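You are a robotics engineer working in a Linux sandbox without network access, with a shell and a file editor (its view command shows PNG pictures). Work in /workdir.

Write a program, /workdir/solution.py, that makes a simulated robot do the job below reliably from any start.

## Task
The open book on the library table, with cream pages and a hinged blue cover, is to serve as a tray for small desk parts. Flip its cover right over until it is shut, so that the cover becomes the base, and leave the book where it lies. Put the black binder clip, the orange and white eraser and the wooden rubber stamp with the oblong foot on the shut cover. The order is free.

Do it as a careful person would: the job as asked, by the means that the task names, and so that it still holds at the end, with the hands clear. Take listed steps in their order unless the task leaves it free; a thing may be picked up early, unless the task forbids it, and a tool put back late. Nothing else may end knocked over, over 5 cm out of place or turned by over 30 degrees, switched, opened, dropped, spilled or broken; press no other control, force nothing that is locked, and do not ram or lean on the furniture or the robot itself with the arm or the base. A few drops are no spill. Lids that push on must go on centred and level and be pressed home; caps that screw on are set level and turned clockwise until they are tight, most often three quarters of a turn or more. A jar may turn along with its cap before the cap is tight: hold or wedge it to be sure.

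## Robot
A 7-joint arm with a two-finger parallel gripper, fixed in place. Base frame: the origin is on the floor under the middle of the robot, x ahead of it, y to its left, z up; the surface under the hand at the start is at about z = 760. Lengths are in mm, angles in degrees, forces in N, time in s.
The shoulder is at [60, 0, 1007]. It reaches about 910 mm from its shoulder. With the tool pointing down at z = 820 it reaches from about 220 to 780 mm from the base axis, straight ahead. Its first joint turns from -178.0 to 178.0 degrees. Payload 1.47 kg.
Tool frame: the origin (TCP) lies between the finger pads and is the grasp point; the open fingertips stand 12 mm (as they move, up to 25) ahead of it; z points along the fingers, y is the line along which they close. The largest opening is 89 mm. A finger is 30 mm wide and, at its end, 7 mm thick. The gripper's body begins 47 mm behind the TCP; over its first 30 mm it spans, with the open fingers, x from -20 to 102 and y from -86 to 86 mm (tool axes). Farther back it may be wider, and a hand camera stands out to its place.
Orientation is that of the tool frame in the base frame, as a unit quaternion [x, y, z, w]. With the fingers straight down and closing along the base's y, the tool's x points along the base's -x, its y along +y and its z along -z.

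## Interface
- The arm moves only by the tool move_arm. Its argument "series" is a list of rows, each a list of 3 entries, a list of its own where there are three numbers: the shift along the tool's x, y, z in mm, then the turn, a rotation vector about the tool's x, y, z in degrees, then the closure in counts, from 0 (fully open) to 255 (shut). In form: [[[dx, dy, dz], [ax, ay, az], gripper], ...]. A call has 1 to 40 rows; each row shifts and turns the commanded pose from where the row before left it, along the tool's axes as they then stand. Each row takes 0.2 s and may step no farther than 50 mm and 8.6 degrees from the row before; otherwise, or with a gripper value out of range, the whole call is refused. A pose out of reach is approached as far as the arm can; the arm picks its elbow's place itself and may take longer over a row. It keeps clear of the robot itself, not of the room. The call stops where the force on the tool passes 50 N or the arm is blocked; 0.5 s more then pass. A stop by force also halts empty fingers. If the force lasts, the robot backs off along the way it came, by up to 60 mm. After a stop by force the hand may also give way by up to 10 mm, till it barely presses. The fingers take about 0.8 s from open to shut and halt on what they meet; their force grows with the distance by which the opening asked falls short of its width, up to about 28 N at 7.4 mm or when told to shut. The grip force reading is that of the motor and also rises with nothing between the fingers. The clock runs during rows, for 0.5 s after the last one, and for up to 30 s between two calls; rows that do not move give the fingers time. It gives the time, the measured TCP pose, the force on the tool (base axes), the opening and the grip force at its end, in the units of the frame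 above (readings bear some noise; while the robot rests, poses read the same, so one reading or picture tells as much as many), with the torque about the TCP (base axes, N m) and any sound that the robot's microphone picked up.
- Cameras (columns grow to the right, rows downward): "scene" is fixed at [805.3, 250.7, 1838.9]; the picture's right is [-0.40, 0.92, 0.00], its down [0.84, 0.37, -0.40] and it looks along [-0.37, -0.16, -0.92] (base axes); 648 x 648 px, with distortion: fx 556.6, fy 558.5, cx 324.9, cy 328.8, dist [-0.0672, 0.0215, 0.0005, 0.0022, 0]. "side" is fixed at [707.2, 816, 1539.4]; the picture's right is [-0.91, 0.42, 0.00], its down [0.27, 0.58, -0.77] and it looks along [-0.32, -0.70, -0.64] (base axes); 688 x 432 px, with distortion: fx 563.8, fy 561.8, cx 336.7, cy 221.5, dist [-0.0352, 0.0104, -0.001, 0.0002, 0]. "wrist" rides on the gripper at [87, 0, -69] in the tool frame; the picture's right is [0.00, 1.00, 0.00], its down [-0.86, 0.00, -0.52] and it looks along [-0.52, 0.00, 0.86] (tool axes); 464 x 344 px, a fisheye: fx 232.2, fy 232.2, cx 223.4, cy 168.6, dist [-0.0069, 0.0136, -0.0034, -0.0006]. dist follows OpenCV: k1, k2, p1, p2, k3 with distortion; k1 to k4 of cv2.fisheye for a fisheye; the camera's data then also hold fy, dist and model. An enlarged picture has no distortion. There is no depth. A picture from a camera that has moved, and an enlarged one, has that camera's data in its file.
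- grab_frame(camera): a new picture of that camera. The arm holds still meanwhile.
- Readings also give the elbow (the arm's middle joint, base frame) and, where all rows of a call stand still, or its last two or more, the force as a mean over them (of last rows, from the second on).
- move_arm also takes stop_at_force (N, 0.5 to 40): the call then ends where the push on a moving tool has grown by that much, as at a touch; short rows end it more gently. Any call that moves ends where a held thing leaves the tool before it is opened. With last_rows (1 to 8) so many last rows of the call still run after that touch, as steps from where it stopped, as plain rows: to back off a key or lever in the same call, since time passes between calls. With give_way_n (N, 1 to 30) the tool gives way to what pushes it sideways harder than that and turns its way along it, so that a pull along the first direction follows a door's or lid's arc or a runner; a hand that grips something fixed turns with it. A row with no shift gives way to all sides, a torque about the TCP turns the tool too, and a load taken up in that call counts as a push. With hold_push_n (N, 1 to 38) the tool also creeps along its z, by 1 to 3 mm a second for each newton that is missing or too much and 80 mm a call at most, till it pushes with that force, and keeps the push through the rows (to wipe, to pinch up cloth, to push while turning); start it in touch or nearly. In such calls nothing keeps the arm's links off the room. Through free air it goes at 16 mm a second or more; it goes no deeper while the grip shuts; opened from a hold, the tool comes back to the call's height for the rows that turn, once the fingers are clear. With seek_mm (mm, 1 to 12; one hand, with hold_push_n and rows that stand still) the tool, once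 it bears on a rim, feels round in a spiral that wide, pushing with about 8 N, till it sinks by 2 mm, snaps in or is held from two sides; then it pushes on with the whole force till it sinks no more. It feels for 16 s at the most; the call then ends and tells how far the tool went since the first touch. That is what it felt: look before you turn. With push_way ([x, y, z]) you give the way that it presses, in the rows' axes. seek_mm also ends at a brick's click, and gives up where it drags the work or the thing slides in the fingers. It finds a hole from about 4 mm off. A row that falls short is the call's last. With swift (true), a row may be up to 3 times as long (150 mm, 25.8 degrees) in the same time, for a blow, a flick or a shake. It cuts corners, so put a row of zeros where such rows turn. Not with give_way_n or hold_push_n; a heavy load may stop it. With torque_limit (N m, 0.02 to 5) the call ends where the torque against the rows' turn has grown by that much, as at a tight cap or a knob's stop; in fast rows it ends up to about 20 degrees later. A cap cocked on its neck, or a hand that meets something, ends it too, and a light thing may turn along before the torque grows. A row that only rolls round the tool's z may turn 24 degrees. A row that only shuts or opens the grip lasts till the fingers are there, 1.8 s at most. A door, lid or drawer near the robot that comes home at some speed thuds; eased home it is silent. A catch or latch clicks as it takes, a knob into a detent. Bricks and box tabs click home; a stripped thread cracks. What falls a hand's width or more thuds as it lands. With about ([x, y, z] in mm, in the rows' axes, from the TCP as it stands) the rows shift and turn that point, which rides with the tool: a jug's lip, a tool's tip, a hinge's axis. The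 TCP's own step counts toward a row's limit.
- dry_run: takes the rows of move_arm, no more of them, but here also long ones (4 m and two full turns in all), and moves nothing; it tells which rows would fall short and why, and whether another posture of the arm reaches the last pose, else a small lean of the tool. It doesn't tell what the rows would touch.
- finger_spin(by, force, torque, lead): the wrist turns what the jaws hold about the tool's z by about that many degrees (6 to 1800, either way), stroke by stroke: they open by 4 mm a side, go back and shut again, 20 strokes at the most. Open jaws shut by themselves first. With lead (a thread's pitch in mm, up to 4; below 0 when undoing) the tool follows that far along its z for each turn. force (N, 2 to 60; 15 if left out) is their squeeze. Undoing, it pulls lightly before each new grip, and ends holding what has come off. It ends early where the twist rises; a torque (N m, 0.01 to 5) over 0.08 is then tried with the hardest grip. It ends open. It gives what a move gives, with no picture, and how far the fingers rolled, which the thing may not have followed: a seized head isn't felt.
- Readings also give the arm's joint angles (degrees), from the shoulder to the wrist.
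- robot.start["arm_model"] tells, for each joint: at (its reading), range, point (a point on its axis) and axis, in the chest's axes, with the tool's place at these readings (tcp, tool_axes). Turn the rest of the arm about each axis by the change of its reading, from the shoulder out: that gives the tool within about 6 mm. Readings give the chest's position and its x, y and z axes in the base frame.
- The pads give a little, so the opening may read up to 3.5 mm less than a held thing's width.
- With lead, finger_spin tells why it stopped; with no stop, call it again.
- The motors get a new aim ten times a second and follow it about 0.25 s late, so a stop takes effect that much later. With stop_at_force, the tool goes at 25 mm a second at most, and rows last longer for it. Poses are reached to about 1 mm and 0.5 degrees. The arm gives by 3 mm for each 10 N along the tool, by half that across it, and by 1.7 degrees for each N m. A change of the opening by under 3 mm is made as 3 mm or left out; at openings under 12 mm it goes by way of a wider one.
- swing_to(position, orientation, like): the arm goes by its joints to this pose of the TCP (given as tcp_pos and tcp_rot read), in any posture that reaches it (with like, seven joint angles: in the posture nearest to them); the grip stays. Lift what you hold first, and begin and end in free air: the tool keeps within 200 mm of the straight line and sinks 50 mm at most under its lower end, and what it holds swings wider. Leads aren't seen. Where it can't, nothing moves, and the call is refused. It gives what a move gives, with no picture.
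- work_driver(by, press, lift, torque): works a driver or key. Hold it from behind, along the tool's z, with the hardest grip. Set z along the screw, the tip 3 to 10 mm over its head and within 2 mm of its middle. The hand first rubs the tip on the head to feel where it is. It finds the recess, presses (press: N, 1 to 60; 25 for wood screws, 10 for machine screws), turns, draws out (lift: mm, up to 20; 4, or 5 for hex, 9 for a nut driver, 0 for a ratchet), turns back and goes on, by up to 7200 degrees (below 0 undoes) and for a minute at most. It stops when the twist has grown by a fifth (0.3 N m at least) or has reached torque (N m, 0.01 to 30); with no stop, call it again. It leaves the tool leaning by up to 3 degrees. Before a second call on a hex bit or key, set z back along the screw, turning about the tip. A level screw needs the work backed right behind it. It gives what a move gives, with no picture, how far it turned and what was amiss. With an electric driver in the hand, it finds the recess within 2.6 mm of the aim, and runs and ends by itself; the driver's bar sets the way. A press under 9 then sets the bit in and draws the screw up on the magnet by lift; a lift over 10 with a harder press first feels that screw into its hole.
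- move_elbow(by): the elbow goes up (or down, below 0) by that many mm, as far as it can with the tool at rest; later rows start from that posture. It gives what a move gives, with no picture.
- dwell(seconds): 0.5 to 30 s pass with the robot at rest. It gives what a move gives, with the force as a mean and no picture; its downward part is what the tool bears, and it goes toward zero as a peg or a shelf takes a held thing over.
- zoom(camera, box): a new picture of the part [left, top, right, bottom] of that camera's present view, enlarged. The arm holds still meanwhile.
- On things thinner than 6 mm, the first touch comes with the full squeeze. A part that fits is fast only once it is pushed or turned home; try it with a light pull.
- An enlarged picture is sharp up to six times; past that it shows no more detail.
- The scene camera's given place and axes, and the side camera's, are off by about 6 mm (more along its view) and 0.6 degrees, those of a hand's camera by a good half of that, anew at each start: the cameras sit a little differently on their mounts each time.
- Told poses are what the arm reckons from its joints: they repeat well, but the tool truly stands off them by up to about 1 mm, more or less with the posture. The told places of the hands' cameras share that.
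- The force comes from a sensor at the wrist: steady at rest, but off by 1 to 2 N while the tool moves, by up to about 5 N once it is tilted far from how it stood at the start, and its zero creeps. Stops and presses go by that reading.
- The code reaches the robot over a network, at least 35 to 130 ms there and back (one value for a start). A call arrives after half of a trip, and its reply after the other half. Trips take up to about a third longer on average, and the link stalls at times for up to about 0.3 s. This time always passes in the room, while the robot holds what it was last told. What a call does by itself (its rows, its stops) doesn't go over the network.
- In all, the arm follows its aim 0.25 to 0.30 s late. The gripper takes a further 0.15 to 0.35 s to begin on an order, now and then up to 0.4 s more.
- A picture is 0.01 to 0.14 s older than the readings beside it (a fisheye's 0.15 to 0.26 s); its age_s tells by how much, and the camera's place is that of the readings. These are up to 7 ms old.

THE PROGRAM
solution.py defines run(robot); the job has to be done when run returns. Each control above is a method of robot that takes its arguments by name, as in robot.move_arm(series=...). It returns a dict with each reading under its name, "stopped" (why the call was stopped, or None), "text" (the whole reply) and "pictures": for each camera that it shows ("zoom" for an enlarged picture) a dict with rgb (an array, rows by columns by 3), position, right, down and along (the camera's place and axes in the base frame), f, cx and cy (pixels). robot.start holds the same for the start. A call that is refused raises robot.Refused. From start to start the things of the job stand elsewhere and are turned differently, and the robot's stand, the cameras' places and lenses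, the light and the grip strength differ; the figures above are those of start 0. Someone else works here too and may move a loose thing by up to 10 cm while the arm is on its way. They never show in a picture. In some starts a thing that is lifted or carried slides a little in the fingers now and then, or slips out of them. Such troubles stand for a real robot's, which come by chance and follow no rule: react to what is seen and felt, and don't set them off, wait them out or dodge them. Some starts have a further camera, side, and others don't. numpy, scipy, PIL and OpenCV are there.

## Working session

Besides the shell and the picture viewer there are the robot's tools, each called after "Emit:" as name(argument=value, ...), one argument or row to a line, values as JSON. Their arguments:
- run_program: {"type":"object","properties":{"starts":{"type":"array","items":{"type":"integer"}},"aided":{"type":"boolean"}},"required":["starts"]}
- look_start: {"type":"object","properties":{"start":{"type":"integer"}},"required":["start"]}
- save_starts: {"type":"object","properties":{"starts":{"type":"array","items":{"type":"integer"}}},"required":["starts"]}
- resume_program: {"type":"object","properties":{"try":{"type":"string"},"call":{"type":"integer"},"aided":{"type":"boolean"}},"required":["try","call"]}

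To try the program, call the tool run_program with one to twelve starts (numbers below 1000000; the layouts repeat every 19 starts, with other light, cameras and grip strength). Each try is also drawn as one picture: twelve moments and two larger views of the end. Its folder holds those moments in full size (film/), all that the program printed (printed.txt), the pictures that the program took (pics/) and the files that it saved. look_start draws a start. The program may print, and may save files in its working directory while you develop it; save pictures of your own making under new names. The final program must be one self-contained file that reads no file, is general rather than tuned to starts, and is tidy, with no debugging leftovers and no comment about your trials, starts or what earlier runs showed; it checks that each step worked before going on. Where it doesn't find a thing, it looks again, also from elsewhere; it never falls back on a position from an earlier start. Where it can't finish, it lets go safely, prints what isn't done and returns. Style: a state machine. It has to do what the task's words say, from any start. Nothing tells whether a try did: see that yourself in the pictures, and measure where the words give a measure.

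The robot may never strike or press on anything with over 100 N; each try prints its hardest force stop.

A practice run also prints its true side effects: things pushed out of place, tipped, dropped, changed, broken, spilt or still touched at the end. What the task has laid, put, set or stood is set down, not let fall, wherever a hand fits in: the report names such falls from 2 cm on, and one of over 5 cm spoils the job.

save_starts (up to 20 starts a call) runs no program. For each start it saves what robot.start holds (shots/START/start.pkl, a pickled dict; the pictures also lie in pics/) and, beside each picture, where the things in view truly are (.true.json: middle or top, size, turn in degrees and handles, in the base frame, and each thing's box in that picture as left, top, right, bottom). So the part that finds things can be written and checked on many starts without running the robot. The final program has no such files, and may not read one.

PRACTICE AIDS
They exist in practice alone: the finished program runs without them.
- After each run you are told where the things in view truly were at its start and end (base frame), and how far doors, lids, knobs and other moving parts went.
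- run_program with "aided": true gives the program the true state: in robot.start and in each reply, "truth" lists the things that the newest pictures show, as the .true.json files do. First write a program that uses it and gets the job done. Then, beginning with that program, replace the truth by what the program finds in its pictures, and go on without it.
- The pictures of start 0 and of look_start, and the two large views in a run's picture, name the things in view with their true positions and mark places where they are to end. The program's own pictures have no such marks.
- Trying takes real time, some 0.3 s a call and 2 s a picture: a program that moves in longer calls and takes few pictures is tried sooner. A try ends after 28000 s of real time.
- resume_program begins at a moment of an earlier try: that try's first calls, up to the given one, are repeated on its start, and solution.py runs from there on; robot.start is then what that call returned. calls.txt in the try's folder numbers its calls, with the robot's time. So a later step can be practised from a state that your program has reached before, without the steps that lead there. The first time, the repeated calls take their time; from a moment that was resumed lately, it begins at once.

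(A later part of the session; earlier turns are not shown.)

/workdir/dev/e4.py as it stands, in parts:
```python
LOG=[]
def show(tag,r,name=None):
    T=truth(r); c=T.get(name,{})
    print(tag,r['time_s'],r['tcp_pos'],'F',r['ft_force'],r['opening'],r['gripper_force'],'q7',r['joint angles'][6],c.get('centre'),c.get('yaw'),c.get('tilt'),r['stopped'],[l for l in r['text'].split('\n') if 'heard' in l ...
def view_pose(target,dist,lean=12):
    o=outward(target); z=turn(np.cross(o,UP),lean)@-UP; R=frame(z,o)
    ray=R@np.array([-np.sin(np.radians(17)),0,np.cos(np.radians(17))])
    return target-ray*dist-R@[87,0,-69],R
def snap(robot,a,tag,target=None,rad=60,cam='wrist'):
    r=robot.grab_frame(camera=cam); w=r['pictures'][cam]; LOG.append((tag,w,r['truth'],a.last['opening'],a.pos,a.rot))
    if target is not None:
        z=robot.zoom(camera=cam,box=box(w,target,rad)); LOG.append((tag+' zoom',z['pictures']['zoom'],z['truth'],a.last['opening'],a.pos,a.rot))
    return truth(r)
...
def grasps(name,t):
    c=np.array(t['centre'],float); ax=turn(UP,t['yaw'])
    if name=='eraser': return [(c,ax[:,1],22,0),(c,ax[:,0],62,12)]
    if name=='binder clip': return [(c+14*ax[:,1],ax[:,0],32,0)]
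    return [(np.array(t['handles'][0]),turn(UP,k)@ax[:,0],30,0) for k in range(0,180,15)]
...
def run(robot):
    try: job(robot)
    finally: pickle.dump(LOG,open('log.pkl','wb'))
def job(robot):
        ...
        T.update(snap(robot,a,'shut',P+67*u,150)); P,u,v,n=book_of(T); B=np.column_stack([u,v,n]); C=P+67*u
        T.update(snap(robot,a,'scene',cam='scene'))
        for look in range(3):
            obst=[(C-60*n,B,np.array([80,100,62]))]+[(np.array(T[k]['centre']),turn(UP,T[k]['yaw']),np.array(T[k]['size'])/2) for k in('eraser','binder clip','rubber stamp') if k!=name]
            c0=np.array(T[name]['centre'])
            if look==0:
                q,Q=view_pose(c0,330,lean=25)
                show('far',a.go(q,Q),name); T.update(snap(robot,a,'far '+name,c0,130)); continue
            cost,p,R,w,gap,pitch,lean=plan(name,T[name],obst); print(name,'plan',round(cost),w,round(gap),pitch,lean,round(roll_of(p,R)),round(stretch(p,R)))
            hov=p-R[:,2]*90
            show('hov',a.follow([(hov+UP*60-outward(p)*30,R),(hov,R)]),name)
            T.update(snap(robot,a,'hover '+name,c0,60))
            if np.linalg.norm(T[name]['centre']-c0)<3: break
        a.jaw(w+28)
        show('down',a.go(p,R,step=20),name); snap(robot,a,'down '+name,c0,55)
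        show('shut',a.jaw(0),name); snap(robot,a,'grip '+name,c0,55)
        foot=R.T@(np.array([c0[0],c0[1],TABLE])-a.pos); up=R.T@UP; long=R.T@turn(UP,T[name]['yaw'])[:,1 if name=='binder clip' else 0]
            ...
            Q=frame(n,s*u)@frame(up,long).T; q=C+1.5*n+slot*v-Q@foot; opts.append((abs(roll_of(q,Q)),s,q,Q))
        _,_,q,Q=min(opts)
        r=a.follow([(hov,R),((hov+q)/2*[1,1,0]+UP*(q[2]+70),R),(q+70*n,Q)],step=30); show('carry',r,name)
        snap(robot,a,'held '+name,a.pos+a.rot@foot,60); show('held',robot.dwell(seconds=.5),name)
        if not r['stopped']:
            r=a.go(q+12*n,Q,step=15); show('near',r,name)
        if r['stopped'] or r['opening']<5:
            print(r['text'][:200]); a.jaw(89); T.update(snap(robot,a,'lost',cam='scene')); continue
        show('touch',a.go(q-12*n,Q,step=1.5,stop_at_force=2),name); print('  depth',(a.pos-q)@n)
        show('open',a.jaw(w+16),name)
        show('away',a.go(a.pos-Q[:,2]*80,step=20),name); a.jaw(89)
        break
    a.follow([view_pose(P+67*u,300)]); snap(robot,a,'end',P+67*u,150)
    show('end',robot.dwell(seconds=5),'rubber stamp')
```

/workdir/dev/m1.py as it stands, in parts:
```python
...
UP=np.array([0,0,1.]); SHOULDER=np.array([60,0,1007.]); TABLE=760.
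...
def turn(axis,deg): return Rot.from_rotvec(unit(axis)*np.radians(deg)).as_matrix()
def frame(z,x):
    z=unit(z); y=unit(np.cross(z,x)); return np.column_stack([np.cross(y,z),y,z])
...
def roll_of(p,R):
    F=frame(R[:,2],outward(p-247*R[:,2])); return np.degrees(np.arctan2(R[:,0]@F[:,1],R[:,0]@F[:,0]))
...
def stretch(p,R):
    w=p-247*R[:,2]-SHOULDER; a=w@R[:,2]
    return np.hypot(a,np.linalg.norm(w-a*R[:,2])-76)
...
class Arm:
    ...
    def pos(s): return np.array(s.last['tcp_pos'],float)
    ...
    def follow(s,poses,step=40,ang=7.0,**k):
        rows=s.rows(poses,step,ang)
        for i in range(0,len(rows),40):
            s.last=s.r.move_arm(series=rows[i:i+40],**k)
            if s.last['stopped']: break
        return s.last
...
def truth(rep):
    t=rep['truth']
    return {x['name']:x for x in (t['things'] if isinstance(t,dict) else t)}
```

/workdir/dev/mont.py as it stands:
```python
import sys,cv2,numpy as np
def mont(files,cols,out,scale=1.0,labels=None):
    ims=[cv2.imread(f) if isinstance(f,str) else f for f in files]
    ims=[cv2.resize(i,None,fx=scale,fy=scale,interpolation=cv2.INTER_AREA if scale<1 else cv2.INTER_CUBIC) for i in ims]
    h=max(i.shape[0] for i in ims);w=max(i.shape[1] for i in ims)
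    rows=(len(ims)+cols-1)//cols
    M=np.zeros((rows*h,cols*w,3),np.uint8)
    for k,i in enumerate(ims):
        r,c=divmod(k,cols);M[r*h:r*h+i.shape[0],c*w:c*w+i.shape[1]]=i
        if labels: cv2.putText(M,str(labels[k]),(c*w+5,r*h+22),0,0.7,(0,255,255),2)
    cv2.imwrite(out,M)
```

Emit:
run_program(
  starts=[5],
  aided=true,
)

```text
start 5: the program ran to its end; ended at 126 s after 97 calls; force stops 0; side effects: none; picture: runs/005_start5/film.png
truly, at the start (base frame, mm): book cover middle [354.0, 410.0, 883.0], turned to 185.0 degrees (shut 0.0, open 185.0); binder clip middle [568.0, -36.0, 768.0], turned -38.0 degrees; eraser middle [662.0, 46.0, 766.0], turned 142.0 degrees; rubber stamp middle [870.0, -92.0, 799.0], turned 1.0 degrees
truly, at the end (base frame, mm): book cover middle [451.0, 314.0, 882.0], turned to -0.0 degrees (shut 0.0, open 185.0); binder clip middle [488.0, 352.0, 882.0], turned -135.0 degrees; eraser middle [418.0, 281.0, 898.0], turned 135.0 degrees; rubber stamp middle [459.0, 318.0, 921.0], turned -45.0 degrees; book middle [447.0, 315.0, 869.0], turned -46.0 degrees; lid middle [408.0, 302.0, 847.0], turned -45.0 degrees; biscuit tin middle [408.0, 302.0, 802.0], turned -45.0 degrees
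truly, parts that move: book cover turns from 0 (shut) to 185 (open) degrees: 185 at the start, -0 to 185 on the way, -0 at the end; kitchen scale tare button slides from 0 (shut) to 2 (open) mm: -0 at the start, -0 to -0 on the way, -0 at the end; kettle switch turns from 0 (shut) to 14 (open) degrees: 0 at the start, 0 to 0 on the way, 0 at the end
9 0.1 q7 -56.3 [568.0, -36.0, 768.0] -38.0 0 None []
down 67.1 [576.2, -24.6, 785.8] F [-0.5, -0.2, 0.4] 60.1 0.1 q7 -57.9 [568.0, -36.0, 768.0] -38.0 0 None []
shut 69.0 [576.5, -24.6, 786.1] F [-0.2, -0.1, -0.2] 14.4 27.8 q7 -57.9 [568.0, -36.0, 768.0] -38.0 0 None []
carry 74.9 [517.0, 348.0, 967.8] F [-0.2, -0.5, 0.5] 14.4 28.3 q7 80.0 [504.0, 357.0, 952.0] -134.0 12 None []
held 76.3 [517.0, 347.8, 967.4] F [-0.3, -0.5, -0.1] 14.4 28.0 q7 79.9 [504.0, 357.0, 951.0] -134.0 12 None []
near 77.9 [503.2, 343.4, 909.9] F [-0.6, 0.1, -0.5] 14.4 27.6 q7 80.3 [490.0, 352.0, 894.0] -135.0 12 None []
touch 80.4 [501.7, 343.3, 897.9] F [-0.4, 0.2, 0.7] 14.4 27.8 q7 80.3 [488.0, 352.0, 882.0] -135.0 12 stopped in row 10: the force on the tool changed by as much as was asked; the commanded pose now lies on the row's line, as far along as the tool got []
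  depth -0.48755230198899907
open 81.9 [501.7, 343.3, 897.9] F [-0.7, -0.1, 0.6] 48.2 0.0 q7 80.3 [488.0, 352.0, 882.0] -135.0 12 None []
away 83.5 [517.4, 349.4, 975.9] F [-0.5, 0.0, 0.1] 48.2 0.0 q7 80.7 [488.0, 352.0, 882.0] -135.0 12 None []
far 92.8 [774.2, -80.3, 1025.2] F [-0.2, 0.5, 0.1] 88.6 0.1 q7 -5.3 [870.0, -92.0, 799.0] 1.0 0 None []
rubber stamp plan 16 30 378 30 0 -10 625
hov 94.8 [822.6, -93.8, 901.9] F [0.0, 0.1, 0.1] 88.6 0.0 q7 -20.4 [870.0, -92.0, 799.0] 1.0 0 None []
down 99.1 [867.5, -92.2, 824.6] F [0.4, 0.2, -0.7] 57.2 0.1 q7 -18.1 [870.0, -92.0, 799.0] 1.0 0 None []
shut 100.7 [867.6, -91.9, 824.8] F [-0.1, 0.4, 0.3] 31.3 28.0 q7 -18.1 [870.0, -92.0, 799.0] 1.0 0 None []
carry 106.4 [474.9, 326.3, 1016.1] F [-0.1, 0.4, -0.1] 31.3 27.9 q7 93.8 [472.0, 323.0, 991.0] -45.0 12 None []
held 107.7 [474.7, 325.9, 1015.5] F [-0.3, 0.2, 0.0] 31.3 28.5 q7 93.7 [471.0, 323.0, 990.0] -45.0 12 None []
near 109.2 [464.4, 321.9, 958.5] F [-0.1, 0.1, 0.4] 31.3 27.1 q7 97.7 [461.0, 319.0, 933.0] -45.0 12 None []
touch 111.9 [462.5, 321.0, 946.7] F [0.1, 0.1, 0.4] 31.3 28.1 q7 98.5 [459.0, 317.0, 921.0] -45.0 12 stopped in row 10: the force on the tool changed by as much as was asked; the commanded pose now lies on the row's line, as far along as the tool got []
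  depth -0.7240301310951752
open 113.1 [462.5, 321.0, 946.6] F [0.1, 0.1, 0.2] 46.4 0.0 q7 98.5 [459.0, 318.0, 921.0] -45.0 12 None []
away 114.6 [447.0, 355.1, 1017.3] F [-0.5, 0.0, 0.3] 46.4 0.2 q7 97.3 [459.0, 318.0, 921.0] -45.0 12 None []
end 125.8 [415.2, 286.6, 1095.2] F [0.1, 0.2, -0.1] 88.9 0.0 q7 2.2 [459.0, 318.0, 921.0] -45.0 12 None []
```

```bash
cd /workdir/dev; head -22 ../runs/005_start5/printed.txt | cut -c1-200; python3 -c "
from mont import *
import pickle
L=pickle.load(open('../runs/005_start5/log.pkl','rb'))
L=[l for l in L if 'zoom' in l[0]]
mont([cv2.resize(l[1]['rgb'][...,::-1],(300,300*l[1]['rgb'].shape[0]//l[1]['rgb'].shape[1])) for l in L],6,'m.png',1,[l[0][:-5] for l in L])
"
```

```text
pre 7.9 [275.2, 487.4, 883.3] F [-0.2, 1.1, -0.2] 35.3 0.0 q7 39.9 None None None None []
in 10.0 [312.8, 451.2, 880.5] F [-0.2, 0.5, 0.0] 35.6 0.0 q7 39.9 None None None None []
flip 20.5 [501.0, 277.5, 927.8] F [-0.8, 0.3, -0.3] 35.6 0.2 q7 -28.0 None None None None []
out 23.0 [525.1, 251.5, 920.0] F [-1.2, 0.0, 0.2] 35.3 0.0 q7 -28.2 None None None None ['heard: thud']
up 24.2 [524.6, 251.1, 1019.2] F [-0.9, -0.2, 0.0] 35.3 0.1 q7 -19.7 None None None None []
far 31.7 [567.4, 38.6, 994.0] F [0.4, 0.3, 0.1] 88.9 0.1 q7 -1.8 [662.0, 46.0, 766.0] 142.0 0 None []
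eraser plan 2 22 57 0 0 42 528
hov 34.8 [662.2, 46.0, 876.3] F [-0.1, 0.1, 0.0] 88.9 0.0 q7 44.9 [662.0, 46.0, 766.0] 142.0 0 None []
down 38.2 [662.0, 46.1, 786.5] F [0.0, -0.1, -0.2] 50.0 0.2 q7 45.4 [662.0, 46.0, 766.0] 142.0 0 None []
shut 40.4 [661.8, 46.2, 786.7] F [-0.3, -0.2, 0.0] 22.0 27.8 q7 45.4 [662.0, 46.0, 766.0] 142.0 0 None []
carry 44.5 [434.3, 287.5, 988.1] F [-0.1, 0.1, -0.5] 22.0 28.2 q7 82.9 [431.0, 286.0, 967.0] 134.0 12 None []
held 45.8 [434.6, 287.1, 988.3] F [-0.1, -0.2, -0.2] 22.0 27.3 q7 82.8 [431.0, 285.0, 968.0] 135.0 12 None []
near 47.2 [425.0, 282.3, 931.1] F [-0.6, 0.3, -0.1] 22.0 27.9 q7 82.2 [421.0, 281.0, 911.0] 135.0 12 None []
touch 50.2 [421.4, 281.7, 918.3] F [-0.2, -0.3, 0.5] 22.0 27.9 q7 82.4 [418.0, 280.0, 898.0] 135.0 12 stopped in row 12: the force on the tool changed by as much as was asked; the commanded pose now l
  depth -1.2627225830441007
open 51.5 [421.4, 281.7, 918.3] F [-0.1, -0.1, 0.0] 38.2 0.1 q7 82.4 [418.0, 281.0, 898.0] 135.0 12 None []
away 53.0 [437.3, 288.1, 996.5] F [-0.3, 0.5, 0.0] 38.2 0.0 q7 82.4 [418.0, 281.0, 898.0] 135.0 12 None []
far 60.6 [471.9, -29.3, 994.3] F [-0.2, -0.3, -0.3] 88.9 0.1 q7 1.3 [568.0, -36.0, 768.0] -38.0 0 None []
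binder clip plan 3 32 179 0 0 -55 442
hov 63.8 [578.2, -24.7, 877.6] F [0.6, 0.0, 0.6] 88.9 0.1 q7 -56.3 [568.0, -36.0, 768.0] -38.0 0 None []
down 67.1 [576.2, -24.6, 785.8] F [-0.5, -0.2, 0.4] 60.1 0.1 q7 -57.9 [568.0, -36.0, 768.0] -38.0 0 None []
shut 69.0 [576.5, -24.6, 786.1] F [-0.2, -0.1, -0.2] 14.4 27.8 q7 -57.9 [568.0, -36.0, 768.0] -38.0 0 None []
```

View /workdir/dev/m.png

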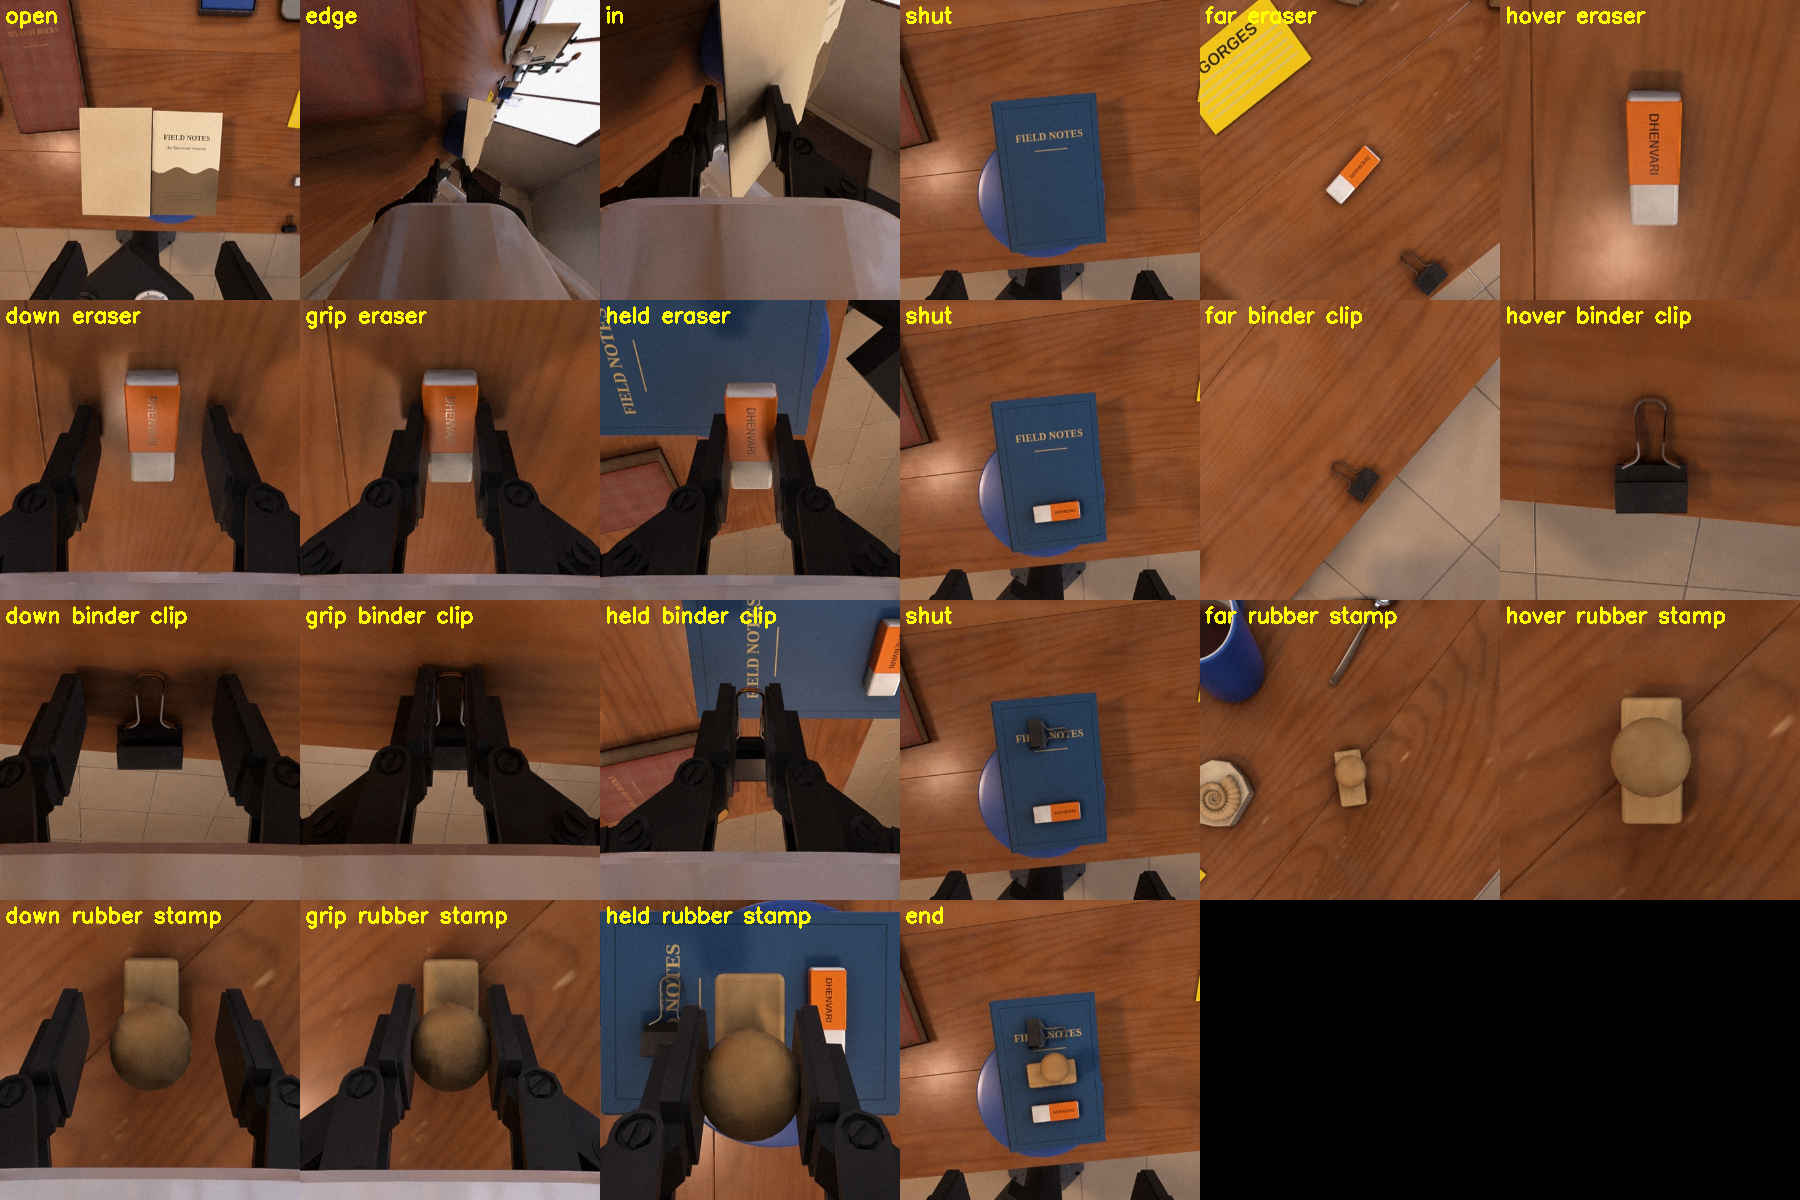

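```bash
cd /workdir; sed -i 's/(c+14\*ax\[:,1\]/(c-14*ax[:,1]/' dev/e4.py; sed -i "s/    print(tag,r\['time_s'\]/    LINES.append(' '.join(map(str,(tag,r['time_s']/; s/or 'short' in l\])/or 'short' in l]))))/; s/^LOG=\[\]/LOG=[];LINES=[]/; s/finally: pickle.dump(LOG,open('log.pkl','wb'))/finally: pickle.dump(LOG,open('log.pkl','wb')); open('lines.txt','w').write('\\\\n'.join(LINES))/; s/print(name,'plan'/LINES.append(name); (lambda *k:LINES.append(str(k)))(name,'plan'/; s/print('  depth',(a.pos-q)@n)/LINES.append(f'  depth {(a.pos-q)@n:.1f}')/" dev/e4.py; cat dev/m1.py dev/e4.py > solution.py; python3 -c "import solution"; grep -n LINES dev/e4.py | cut -c1-120
```

```text
1:LOG=[];LINES=[]
4:    LINES.append(' '.join(map(str,(tag,r['time_s'],r['tcp_pos'],'F',r['ft_force'],r['opening'],r['gripper_force'],'q7'
43:    finally: pickle.dump(LOG,open('log.pkl','wb')); open('lines.txt','w').write('\n'.join(LINES))
76:            cost,p,R,w,gap,pitch,lean=plan(name,T[name],obst); LINES.append(name); (lambda *k:LINES.append(str(k)))(n
95:        show('touch',a.go(q-12*n,Q,step=1.5,stop_at_force=2),name); LINES.append(f'  depth {(a.pos-q)@n:.1f}')
```

Emit:
run_program(
  starts=[1,2,3,4,6,7,8,9],
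  aided=true,
)

```text
start 1: the program ran to its end; ended at 145 s after 120 calls; force stops 0; side effects: binder clip tipped; picture: runs/006_start1/film.png
truly, at the start (base frame, mm): book cover middle [354.0, 481.0, 883.0], turned to 185.0 degrees (shut 0.0, open 185.0); binder clip middle [738.0, -7.0, 768.0], turned 64.0 degrees; eraser middle [486.0, 114.0, 766.0], turned -164.0 degrees; rubber stamp middle [521.0, 260.0, 799.0], turned 23.0 degrees
truly, at the end (base frame, mm): book cover middle [355.0, 481.0, 883.0], turned to 185.0 degrees (shut 0.0, open 185.0); binder clip middle [490.0, 426.0, 895.0], turned 46.0 degrees; eraser middle [416.0, 353.0, 896.0], turned 135.0 degrees; rubber stamp middle [457.0, 392.0, 919.0], turned 135.0 degrees; book middle [446.0, 387.0, 869.0], turned -45.0 degrees; lid middle [408.0, 373.0, 847.0], turned -45.0 degrees; biscuit tin middle [408.0, 373.0, 802.0], turned -45.0 degrees
truly, parts that move: book cover turns from 0 (shut) to 185 (open) degrees: 185 at the start, 185 to 185 on the way, 185 at the end; kitchen scale tare button slides from 0 (shut) to 2 (open) mm: -0 at the start, -0 to -0 on the way, -0 at the end; kettle switch turns from 0 (shut) to 14 (open) degrees: 0 at the start, 0 to 0 on the way, 0 at the end
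time_s: 71.4
tcp_pos: [679.6, 109.1, 928.3]
tcp_rot: [0.973, -0.23, 0.0, 0.004]
ft_force: [0.0, -0.1, -0.3]
ft_torque: [0.0, 0.0, 0.0]
opening: 0.0
gripper_force: 20.2
joint angles: [12.2, 33.7, -2.9,

start 2: the program ran to its end; ended at 120 s after 97 calls; force stops 0; side effects: none; picture: runs/006_start2/film.png
truly, at the start (base frame, mm): book cover middle [425.0, 410.0, 883.0], turned to 185.0 degrees (shut 0.0, open 185.0); binder clip middle [717.0, -58.0, 768.0], turned -149.0 degrees; eraser middle [561.0, 173.0, 766.0], turned 66.0 degrees; rubber stamp middle [840.0, 44.0, 799.0], turned -12.0 degrees; book middle [517.0, 316.0, 870.0], turned -45.0 degrees; lid middle [479.0, 302.0, 848.0], turned -45.0 degrees; biscuit tin middle [479.0, 302.0, 802.0], turned -45.0 degrees
truly, at the end (base frame, mm): book cover middle [522.0, 314.0, 882.0], turned to -0.0 degrees (shut 0.0, open 185.0); binder clip middle [559.0, 350.0, 882.0], turned -135.0 degrees; eraser middle [488.0, 279.0, 898.0], turned 135.0 degrees; rubber stamp middle [530.0, 319.0, 921.0], turned -45.0 degrees; book middle [517.0, 315.0, 869.0], turned -46.0 degrees; lid middle [479.0, 302.0, 847.0], turned -45.0 degrees; biscuit tin middle [479.0, 302.0, 802.0], turned -45.0 degrees
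truly, parts that move: book cover turns from 0 (shut) to 185 (open) degrees: 185 at the start, -0 to 185 on the way, -0 at the end; kitchen scale tare button slides from 0 (shut) to 2 (open) mm: -0 at the start, -0 to -0 on the way, -0 at the end; kettle switch turns from 0 (shut) to 14 (open) degrees: 0 at the start, 0 to 0 on the way, 0 at the end

start 3: the program ran to its end; ended at 119 s after 97 calls; force stops 0; side effects: field notes was pushed out of place; picture: runs/006_start3/film.png
truly, at the start (base frame, mm): book cover middle [319.0, 445.0, 883.0], turned to 185.0 degrees (shut 0.0, open 185.0); binder clip middle [502.0, 216.0, 768.0], turned -28.0 degrees; eraser middle [743.0, 45.0, 766.0], turned 152.0 degrees; rubber stamp middle [665.0, -10.0, 799.0], turned -15.0 degrees; book middle [411.0, 351.0, 870.0], turned -45.0 degrees; lid middle [373.0, 337.0, 848.0], turned -45.0 degrees
truly, at the end (base frame, mm): book cover middle [356.0, 440.0, 883.0], turned to 185.0 degrees (shut 0.0, open 185.0); binder clip middle [500.0, 420.0, 867.0], turned -118.0 degrees; eraser middle [450.0, 330.0, 881.0], turned 151.0 degrees; rubber stamp middle [480.0, 377.0, 906.0], turned -30.0 degrees; book middle [468.0, 375.0, 857.0], turned -30.0 degrees; lid middle [373.0, 338.0, 847.0], turned -45.0 degrees; biscuit tin middle [373.0, 337.0, 802.0], turned -45.0 degrees
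truly, parts that move: book cover turns from 0 (shut) to 185 (open) degrees: 185 at the start, 185 to 185 on the way, 185 at the end; kitchen scale tare button slides from 0 (shut) to 2 (open) mm: -0 at the start, -0 to -0 on the way, -0 at the end; kettle switch turns from 0 (shut) to 14 (open) degrees: 0 at the start, 0 to 0 on the way, 0 at the end; desk lamp switch slides from 0 (shut) to 2 (open) mm: -0 at the start, -0 to -0 on the way, -0 at the end

start 4: the program ran to its end; ended at 152 s after 120 calls; force stops 0; side effects: none; picture: runs/006_start4/film.png
truly, at the start (base frame, mm): book cover middle [354.0, 410.0, 883.0], turned to 185.0 degrees (shut 0.0, open 185.0); binder clip middle [660.0, 148.0, 768.0], turned -168.0 degrees; eraser middle [671.0, -49.0, 766.0], turned -98.0 degrees; rubber stamp middle [816.0, -1.0, 799.0], turned 6.0 degrees; book middle [446.0, 316.0, 870.0], turned -45.0 degrees; lid middle [408.0, 302.0, 848.0], turned -45.0 degrees
truly, at the end (base frame, mm): book cover middle [451.0, 314.0, 882.0], turned to -0.0 degrees (shut 0.0, open 185.0); binder clip middle [486.0, 353.0, 882.0], turned 46.0 degrees; eraser middle [416.0, 282.0, 898.0], turned 135.0 degrees; rubber stamp middle [456.0, 317.0, 922.0], turned -45.0 degrees; book middle [447.0, 315.0, 869.0], turned -46.0 degrees; lid middle [408.0, 302.0, 847.0], turned -45.0 degrees; biscuit tin middle [408.0, 302.0, 802.0], turned -45.0 degrees
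truly, parts that move: book cover turns from 0 (shut) to 185 (open) degrees: 185 at the start, -0 to 185 on the way, -0 at the end; kitchen scale tare button slides from 0 (shut) to 2 (open) mm: -0 at the start, -0 to -0 on the way, -0 at the end; kettle switch turns from 0 (shut) to 14 (open) degrees: 0 at the start, 0 to 0 on the way, 0 at the end; kettle lid turns from 0 (shut) to 82 (open) degrees: -0 at the start, -0 to -0 on the way, -0 at the end
time_s: 47.0
tcp_pos: [527.1, 146.5, 990.4]
tcp_rot: [0.869, 0.494, -0.018, -0.002]
ft_force: [0.1, 0.4, 0.6]
ft_torque: [-0.06, 0.03, 0.01]
opening: 0.0
gripper_force: 22.3
joint angles: [2.1, 4.8, 1

start 6: the program ran to its end; ended at 116 s after 97 calls; force stops 0; side effects: none; picture: runs/006_start6/film.png
truly, at the start (base frame, mm): book cover middle [354.0, 339.0, 883.0], turned to 185.0 degrees (shut 0.0, open 185.0); binder clip middle [636.0, -169.0, 768.0], turned 1.0 degrees; eraser middle [591.0, -10.0, 766.0], turned -33.0 degrees; rubber stamp middle [803.0, -107.0, 799.0], turned -69.0 degrees; lid middle [408.0, 231.0, 848.0], turned -45.0 degrees; book middle [446.0, 245.0, 870.0], turned -45.0 degrees
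truly, at the end (base frame, mm): book cover middle [451.0, 243.0, 882.0], turned to -0.0 degrees (shut 0.0, open 185.0); binder clip middle [488.0, 282.0, 882.0], turned 45.0 degrees; eraser middle [417.0, 210.0, 898.0], turned -46.0 degrees; rubber stamp middle [459.0, 247.0, 921.0], turned -46.0 degrees; book middle [447.0, 245.0, 869.0], turned -46.0 degrees; lid middle [408.0, 231.0, 847.0], turned -45.0 degrees; biscuit tin middle [408.0, 231.0, 802.0], turned -45.0 degrees
truly, parts that move: book cover turns from 0 (shut) to 185 (open) degrees: 185 at the start, -0 to 185 on the way, -0 at the end; kitchen scale tare button slides from 0 (shut) to 2 (open) mm: -0 at the start, -0 to -0 on the way, -0 at the end; middle table drawer slides from 0 (shut) to 281 (open) mm: 0 at the start, 0 to 0 on the way, 0 at the end; left table drawer slides from 0 (shut) to 281 (open) mm: 0 at the start, 0 to 0 on the way, 0 at the end; kettle switch turns from 0 (shut) to 14 (open) degrees: 0 at the start, 0 to 0 on the way, 0 at the end

start 7: the program ran to its end; ended at 155 s after 121 calls; force stops 0; side effects: none; picture: runs/006_start7/film.png
truly, at the start (base frame, mm): book cover middle [354.0, 410.0, 883.0], turned to 185.0 degrees (shut 0.0, open 185.0); binder clip middle [508.0, 40.0, 768.0], turned -174.0 degrees; eraser middle [806.0, 7.0, 766.0], turned 87.0 degrees; rubber stamp middle [706.0, -139.0, 799.0], turned -103.0 degrees
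truly, at the end (base frame, mm): book cover middle [451.0, 314.0, 882.0], turned to -0.0 degrees (shut 0.0, open 185.0); binder clip middle [488.0, 351.0, 882.0], turned 45.0 degrees; eraser middle [418.0, 279.0, 898.0], turned 135.0 degrees; rubber stamp middle [459.0, 318.0, 921.0], turned -46.0 degrees; book middle [447.0, 315.0, 869.0], turned -46.0 degrees; lid middle [408.0, 302.0, 847.0], turned -45.0 degrees; biscuit tin middle [408.0, 302.0, 802.0], turned -45.0 degrees
truly, parts that move: book cover turns from 0 (shut) to 185 (open) degrees: 185 at the start, -0 to 185 on the way, -0 at the end; kitchen scale tare button slides from 0 (shut) to 2 (open) mm: -0 at the start, -0 to -0 on the way, -0 at the end; kettle switch turns from 0 (shut) to 14 (open) degrees: 0 at the start, 0 to 0 on the way, 0 at the end
time_s: 52.5
tcp_pos: [424.1, 280.7, 935.0]
tcp_rot: [0.924, 0.38, -0.025, -0.035]
ft_force: [-0.1, 0.0, 0.3]
ft_torque: [-0.01, -0.01, 0.01]
opening: 0.0
gripper_force: 17.1
joint angles: [16.1, 1.5,

start 8: the program ran to its end; ended at 147 s after 121 calls; force stops 0; side effects: none; picture: runs/006_start8/film.png
truly, at the start (base frame, mm): book cover middle [319.0, 446.0, 883.0], turned to 185.0 degrees (shut 0.0, open 185.0); binder clip middle [705.0, -6.0, 768.0], turned -41.0 degrees; eraser middle [582.0, 270.0, 766.0], turned -112.0 degrees; rubber stamp middle [586.0, -81.0, 799.0], turned 128.0 degrees
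truly, at the end (base frame, mm): book cover middle [340.0, 440.0, 886.0], turned to 185.0 degrees (shut 0.0, open 185.0); binder clip middle [475.0, 390.0, 874.0], turned -131.0 degrees; eraser middle [409.0, 314.0, 890.0], turned -42.0 degrees; rubber stamp middle [449.0, 355.0, 913.0], turned 138.0 degrees; book middle [436.0, 352.0, 864.0], turned -42.0 degrees; lid middle [373.0, 337.0, 847.0], turned -45.0 degrees; biscuit tin middle [373.0, 337.0, 802.0], turned -45.0 degrees
truly, parts that move: book cover turns from 0 (shut) to 185 (open) degrees: 185 at the start, 185 to 185 on the way, 185 at the end; kitchen scale tare button slides from 0 (shut) to 2 (open) mm: -0 at the start, -0 to -0 on the way, -0 at the end; kettle switch turns from 0 (shut) to 14 (open) degrees: 0 at the start, 0 to 0 on the way, 0 at the end
time_s: 48.5
tcp_pos: [410.5, 323.0, 929.7]
tcp_rot: [0.93, -0.333, 0.084, 0.13]
ft_force: [0.2, 0.1, 0.1]
ft_torque: [0.0, 0.05, -0.01]
opening: 0.0
gripper_force: 20.4
joint angles: [25.3, 12.4, 26.

start 9: the program ran to its end; ended at 115 s after 97 calls; force stops 0; side effects: none; picture: runs/006_start9/film.png
truly, at the start (base frame, mm): book cover middle [354.0, 410.0, 883.0], turned to 185.0 degrees (shut 0.0, open 185.0); binder clip middle [678.0, -41.0, 768.0], turned -158.0 degrees; eraser middle [562.0, 183.0, 766.0], turned 14.0 degrees; rubber stamp middle [603.0, 96.0, 799.0], turned -54.0 degrees; book middle [446.0, 316.0, 870.0], turned -45.0 degrees; lid middle [408.0, 302.0, 848.0], turned -45.0 degrees; biscuit tin middle [408.0, 302.0, 802.0], turned -45.0 degrees
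truly, at the end (base frame, mm): book cover middle [451.0, 314.0, 882.0], turned to -0.0 degrees (shut 0.0, open 185.0); binder clip middle [490.0, 352.0, 881.0], turned -134.0 degrees; eraser middle [417.0, 281.0, 898.0], turned 134.0 degrees; rubber stamp middle [460.0, 318.0, 921.0], turned -45.0 degrees; book middle [447.0, 315.0, 869.0], turned -46.0 degrees; lid middle [408.0, 302.0, 847.0], turned -45.0 degrees; biscuit tin middle [408.0, 302.0, 802.0], turned -45.0 degrees
truly, parts that move: book cover turns from 0 (shut) to 185 (open) degrees: 185 at the start, -0 to 185 on the way, -0 at the end; kitchen scale tare button slides from 0 (shut) to 2 (open) mm: -0 at the start, -0 to -0 on the way, -0 at the end
```

```bash
cd /workdir/runs; for i in 1 3 8; do echo == $i; head -5 006_start$i/lines.txt | cut -c1-330; done; for i in 1 4 7 8; do echo == $i; grep -A3 -B1 -E "left|slip| 0.0 [12][0-9].[0-9] q7" 006_start$i/lines.txt | cut -c1-260|head -6; done
```

```text
== 1
pre 7.3 [290.4, 531.7, 1036.5] F [0.8, 0.1, 0.3] 35.5 0.1 q7 9.8 None None None None ['out of reach, approached as far as the arm can: row 9 (row 9: the arm is stretched; short by 22.0 mm and 6.0 degrees)']
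in 11.4 [312.2, 522.6, 880.0] F [0.8, 0.5, 1.3] 35.5 0.0 q7 27.5 None None None None []
flip 22.1 [501.4, 349.7, 928.6] F [0.0, 0.6, 0.2] 35.5 0.0 q7 -23.1 None None None None []
out 24.5 [525.9, 323.7, 920.1] F [-0.3, 0.7, -0.8] 35.5 0.1 q7 -23.3 None None None None []
up 25.7 [526.4, 323.4, 1019.8] F [-0.1, 0.3, -0.7] 35.5 0.0 q7 -14.0 None None None None []
== 3
pre 8.0 [235.6, 523.1, 1017.3] F [-0.2, 0.2, 0.1] 36.0 0.0 q7 19.4 None None None None ['out of reach, approached as far as the arm can: row 10 (row 10: the arm is stretched; short by 7.0 mm and 2.0 degrees)']
in 11.6 [275.4, 486.0, 880.1] F [0.0, 0.3, 0.3] 36.0 0.0 q7 39.6 None None None None ['heard: pop']
flip 21.8 [465.0, 311.8, 928.6] F [0.1, 0.3, 0.5] 36.0 0.0 q7 -28.0 None None None None []
out 24.2 [489.0, 286.2, 920.9] F [0.0, 0.7, 0.4] 36.0 0.1 q7 -28.6 None None None None []
up 25.3 [488.5, 287.0, 1020.8] F [-0.1, 0.4, 0.3] 36.0 0.0 q7 -20.4 None None None None []
== 8
pre 8.1 [236.7, 523.6, 1016.9] F [-0.4, -0.2, -0.5] 36.3 0.1 q7 18.9 None None None None ['out of reach, approached as far as the arm can: row 10 (row 10: the arm is stretched; short by 9.0 mm and 2.0 degrees)']
in 11.8 [276.3, 486.1, 881.2] F [-0.5, 0.5, 0.5] 36.3 0.0 q7 39.8 None None None None ['heard: pop']
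flip 22.4 [465.4, 314.3, 928.5] F [-0.6, 0.5, -0.3] 36.3 0.1 q7 -27.8 None None None None []
out 24.8 [489.3, 287.9, 921.7] F [-0.6, 0.4, -0.2] 36.3 0.0 q7 -28.5 None None None None []
up 26.0 [489.4, 288.2, 1021.3] F [-0.4, 0.2, -0.1] 36.3 0.1 q7 -20.4 None None None None []
== 1
shut 69.0 [750.9, -12.9, 786.4] F [0.2, 0.2, 0.0] 32.0 28.0 q7 23.5 [739.0, -7.0, 768.0] 64.0 0 None []
carry 71.4 [679.6, 109.1, 928.3] F [0.0, -0.1, -0.3] 0.0 20.2 q7 35.9 [653.0, 90.0, 785.0] 52.0 97 stopped in row 9: the held thing left the tool; the commanded pose is now the measured one ['heard: thud']
held 72.6 [679.8, 109.2, 928.4] F [0.2, 0.2, 0.0] 0.0 20.1 q7 35.8 [653.0, 90.0, 785.0] 52.0 97 None []
far 81.2 [558.6, 76.6, 1011.1] F [0.3, 0.1, 0.1] 88.5 0.0 q7 0.6 [653.0, 90.0, 785.0] 52.0 97 None []
binder clip
('binder clip', 'plan', 2, 32, 152, 0, 0, 46, 534)
== 4
shut 43.2 [670.7, -48.6, 786.4] F [-0.3, 0.1, 0.2] 22.1 27.8 q7 -83.0 [670.0, -49.0, 766.0] -98.0 0 None []
carry 47.0 [527.1, 146.5, 990.4] F [0.1, 0.4, 0.6] 0.0 22.3 q7 -40.6 [536.0, 132.0, 767.0] -111.0 3 stopped in row 16: the held thing left the tool; the commanded pose is now the measured one ['heard: thud']
held 48.3 [527.1, 146.7, 990.0] F [0.3, -0.1, 0.2] 0.0 22.8 q7 -40.8 [536.0, 132.0, 766.0] -111.0 0 None []
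far 54.1 [444.2, 106.5, 994.1] F [-0.2, -0.2, 0.0] 88.8 0.1 q7 -9.5 [536.0, 132.0, 766.0] -111.0 0 None []
eraser
('eraser', 'plan', 3, 22, 39, 0, 0, -54, 419)
== 7
shut 44.9 [804.2, 6.2, 790.8] F [-2.1, -0.1, 8.4] 17.6 18.3 q7 6.2 [801.0, 33.0, 766.0] 87.0 0 None []
carry 49.7 [433.6, 285.0, 987.9] F [0.3, 0.0, -0.1] 0.0 17.4 q7 -11.1 [797.0, 35.0, 766.0] 88.0 0 None []
held 51.0 [433.8, 285.2, 987.6] F [-0.2, 0.1, -0.4] 0.0 17.5 q7 -11.0 [797.0, 35.0, 766.0] 88.0 0 None []
near 52.5 [424.1, 280.7, 935.0] F [-0.1, 0.0, 0.3] 0.0 17.1 q7 -11.3 [797.0, 35.0, 766.0] 88.0 0 None []
far 59.8 [701.4, 31.9, 994.3] F [-0.3, -0.2, 0.1] 88.8 0.0 q7 0.9 [797.0, 35.0, 766.0] 88.0 0 None []
eraser
== 8
down 37.9 [578.9, 261.9, 790.4] F [0.3, -0.1, 0.5] 49.9 0.2 q7 -61.6 [615.0, 340.0, 766.0] -111.0 0 None []
shut 39.9 [578.5, 261.6, 790.3] F [0.2, -0.1, 0.3] 0.0 20.3 q7 -61.6 [615.0, 340.0, 766.0] -111.0 0 None []
carry 45.9 [422.2, 327.6, 988.3] F [0.2, 0.1, -0.3] 0.0 20.5 q7 95.6 [615.0, 340.0, 766.0] -111.0 0 None []
held 47.1 [422.2, 327.6, 988.2] F [0.0, 0.1, -0.1] 0.0 20.3 q7 95.4 [615.0, 340.0, 766.0] -111.0 0 None []
near 48.5 [410.5, 323.0, 929.7] F [0.2, 0.1, 0.1] 0.0 20.4 q7 98.7 [615.0, 340.0, 766.0] -111.0 0 None []
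far 55.5 [532.9, 289.7, 992.1] F [0.2, 0.2, 0.4] 88.7 0.0 q7 0.0 [615.0, 340.0, 766.0] -111.0 0 None []
```

View /workdir/runs/006_start3/film.png

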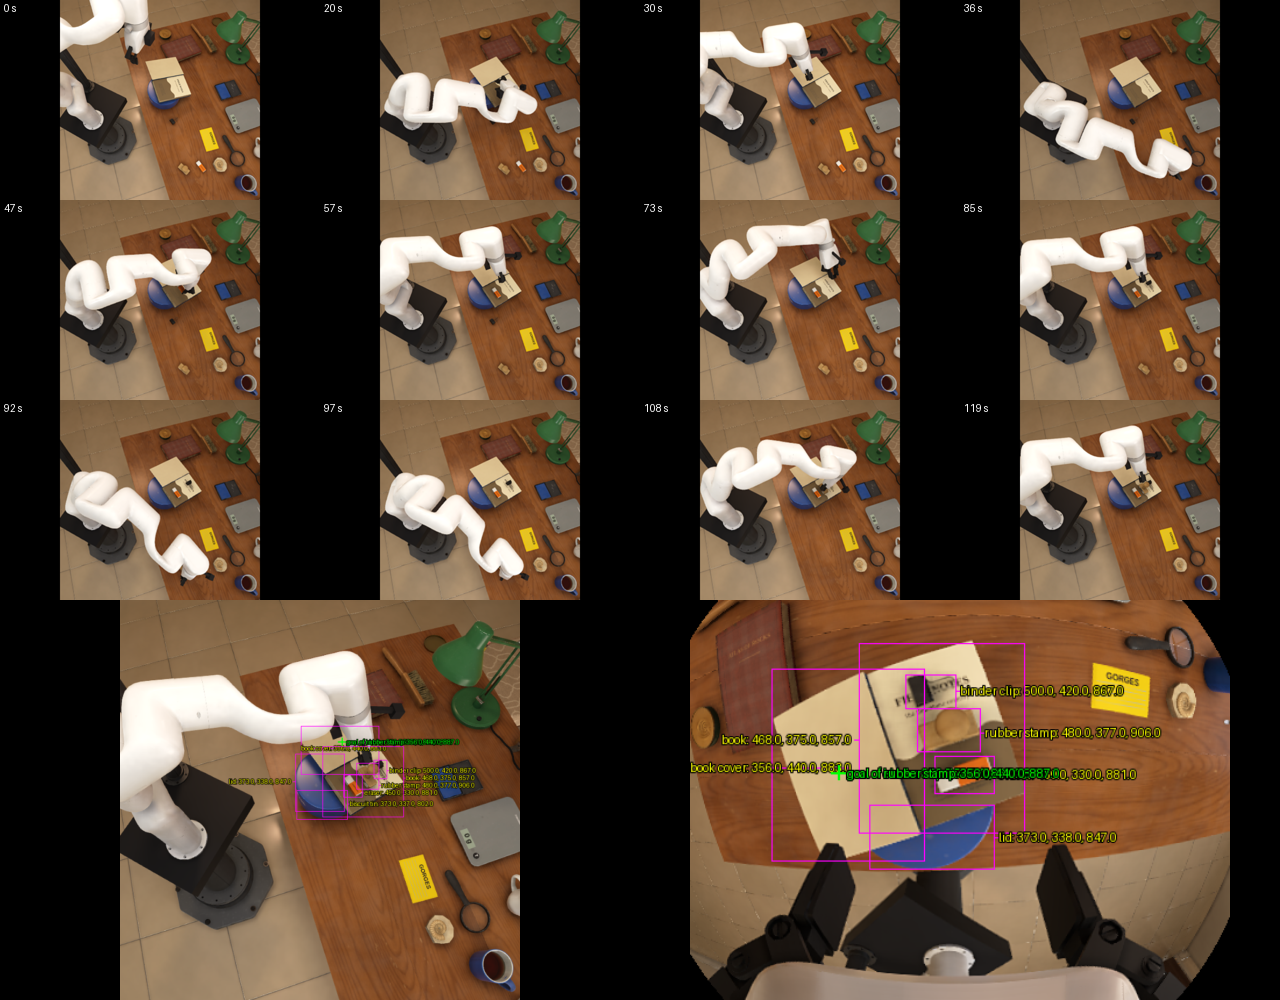

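```bash
cd /workdir
sed -n '1,/^def run/p' dev/e4.py | head -n -1 > dev/aid.py
cat > dev/e5.py <<'E'
def run(robot):
    a=Arm(robot); T=truth(robot.start)
    p,R=view_pose(np.array(T['eraser']['centre']),340)
    a.last=robot.swing_to(position=p.tolist(),orientation=Rot.from_matrix(R).as_quat().tolist(),like=[10,0,0,89,0,80,0])
    for name in('binder clip','rubber stamp','eraser'):
        t=T[name]; c=np.array(t['centre']); ax=turn(UP,t['yaw'])
        for d in(ax[:,0],-ax[:,0],ax[:,1],-ax[:,1],None):
            if d is None:
                p,R=view_pose(c,200,17)
            else:
                R=frame(-UP-0.25*d,-d); p=c-d*190+UP*(50 if name!='rubber stamp' else 25)-R@[87,0,-69]; p[2]=795
            if stretch(p,R)>636 or abs(roll_of(p,R))>165 or p[1]>130: continue
            a.follow([(np.r_[a.pos[:2]*.95,930],a.rot),(np.r_[p[:2]*.95,930],R),(p,R)])
            print(name,a.pos-p); snap(robot,a,name,c,50)
    pickle.dump(LOG,open('log.pkl','wb'))
E
cat dev/m1.py dev/aid.py dev/e5.py > solution.py
```

```text
(no output)
```

Emit:
run_program(
  starts=[13],
  aided=true,
)

```text
start 13: the program crashed; ended at 0 s after 1 calls; force stops 0; side effects: none; picture: runs/007_start13/film.png
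truly, at the start (base frame, mm): book cover middle [284.0, 410.0, 883.0], turned to 185.0 degrees (shut 0.0, open 185.0); binder clip middle [533.0, -82.0, 768.0], turned 147.0 degrees; eraser middle [462.0, 62.0, 766.0], turned 157.0 degrees; rubber stamp middle [644.0, -158.0, 799.0], turned 125.0 degrees; book middle [375.0, 316.0, 870.0], turned -45.0 degrees
truly, at the end (base frame, mm): book cover middle [284.0, 410.0, 883.0], turned to 185.0 degrees (shut 0.0, open 185.0); binder clip middle [533.0, -82.0, 768.0], turned 147.0 degrees; eraser middle [462.0, 62.0, 766.0], turned 157.0 degrees; rubber stamp middle [644.0, -158.0, 799.0], turned 125.0 degrees; book middle [375.0, 316.0, 870.0], turned -45.0 degrees
truly, parts that move: book cover turns from 0 (shut) to 185 (open) degrees: 185 at the start, 185 to 185 on the way, 185 at the end
Traceback (most recent call last):
  File "solution.py", line 127, in run
    a.last=robot.swing_to(position=p.tolist(),orientation=Rot.from_matrix(R).as_quat().tolist(),like=[10,0,0,89,0,80,0])
           ~~~~~~~~~~~~~~^^^^^^^^^^^^^^^^^^^^^^^^^^^^^^^^^^^^^^^^^^^^^^^^^^^^^^^^^^^^^^^^^^^^^^^^^^^^^^^^^^^^^^^^^^^^^^^
Refused: it found no way there; nothing moved
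```

```bash
cd /workdir; cat >> dev/m1.py <<'E'
def unwind(a):
    q=a.last['joint angles'][6]; n=int(abs(q)//20)+1
    a.last=a.r.move_arm(series=[[[0,0,0],[0,0,-q/n],a.grip]]*n)
E
sed -i "s/    a.last=robot.swing_to.*/    unwind(a); print(a.last['joint angles'],roll_of(a.pos,a.rot)); a.go(p,R); print(a.last['joint angles'])/" dev/e5.py dev/e4.py;  cat dev/m1.py dev/aid.py dev/e5.py > solution.py
```

```text
(no output)
```

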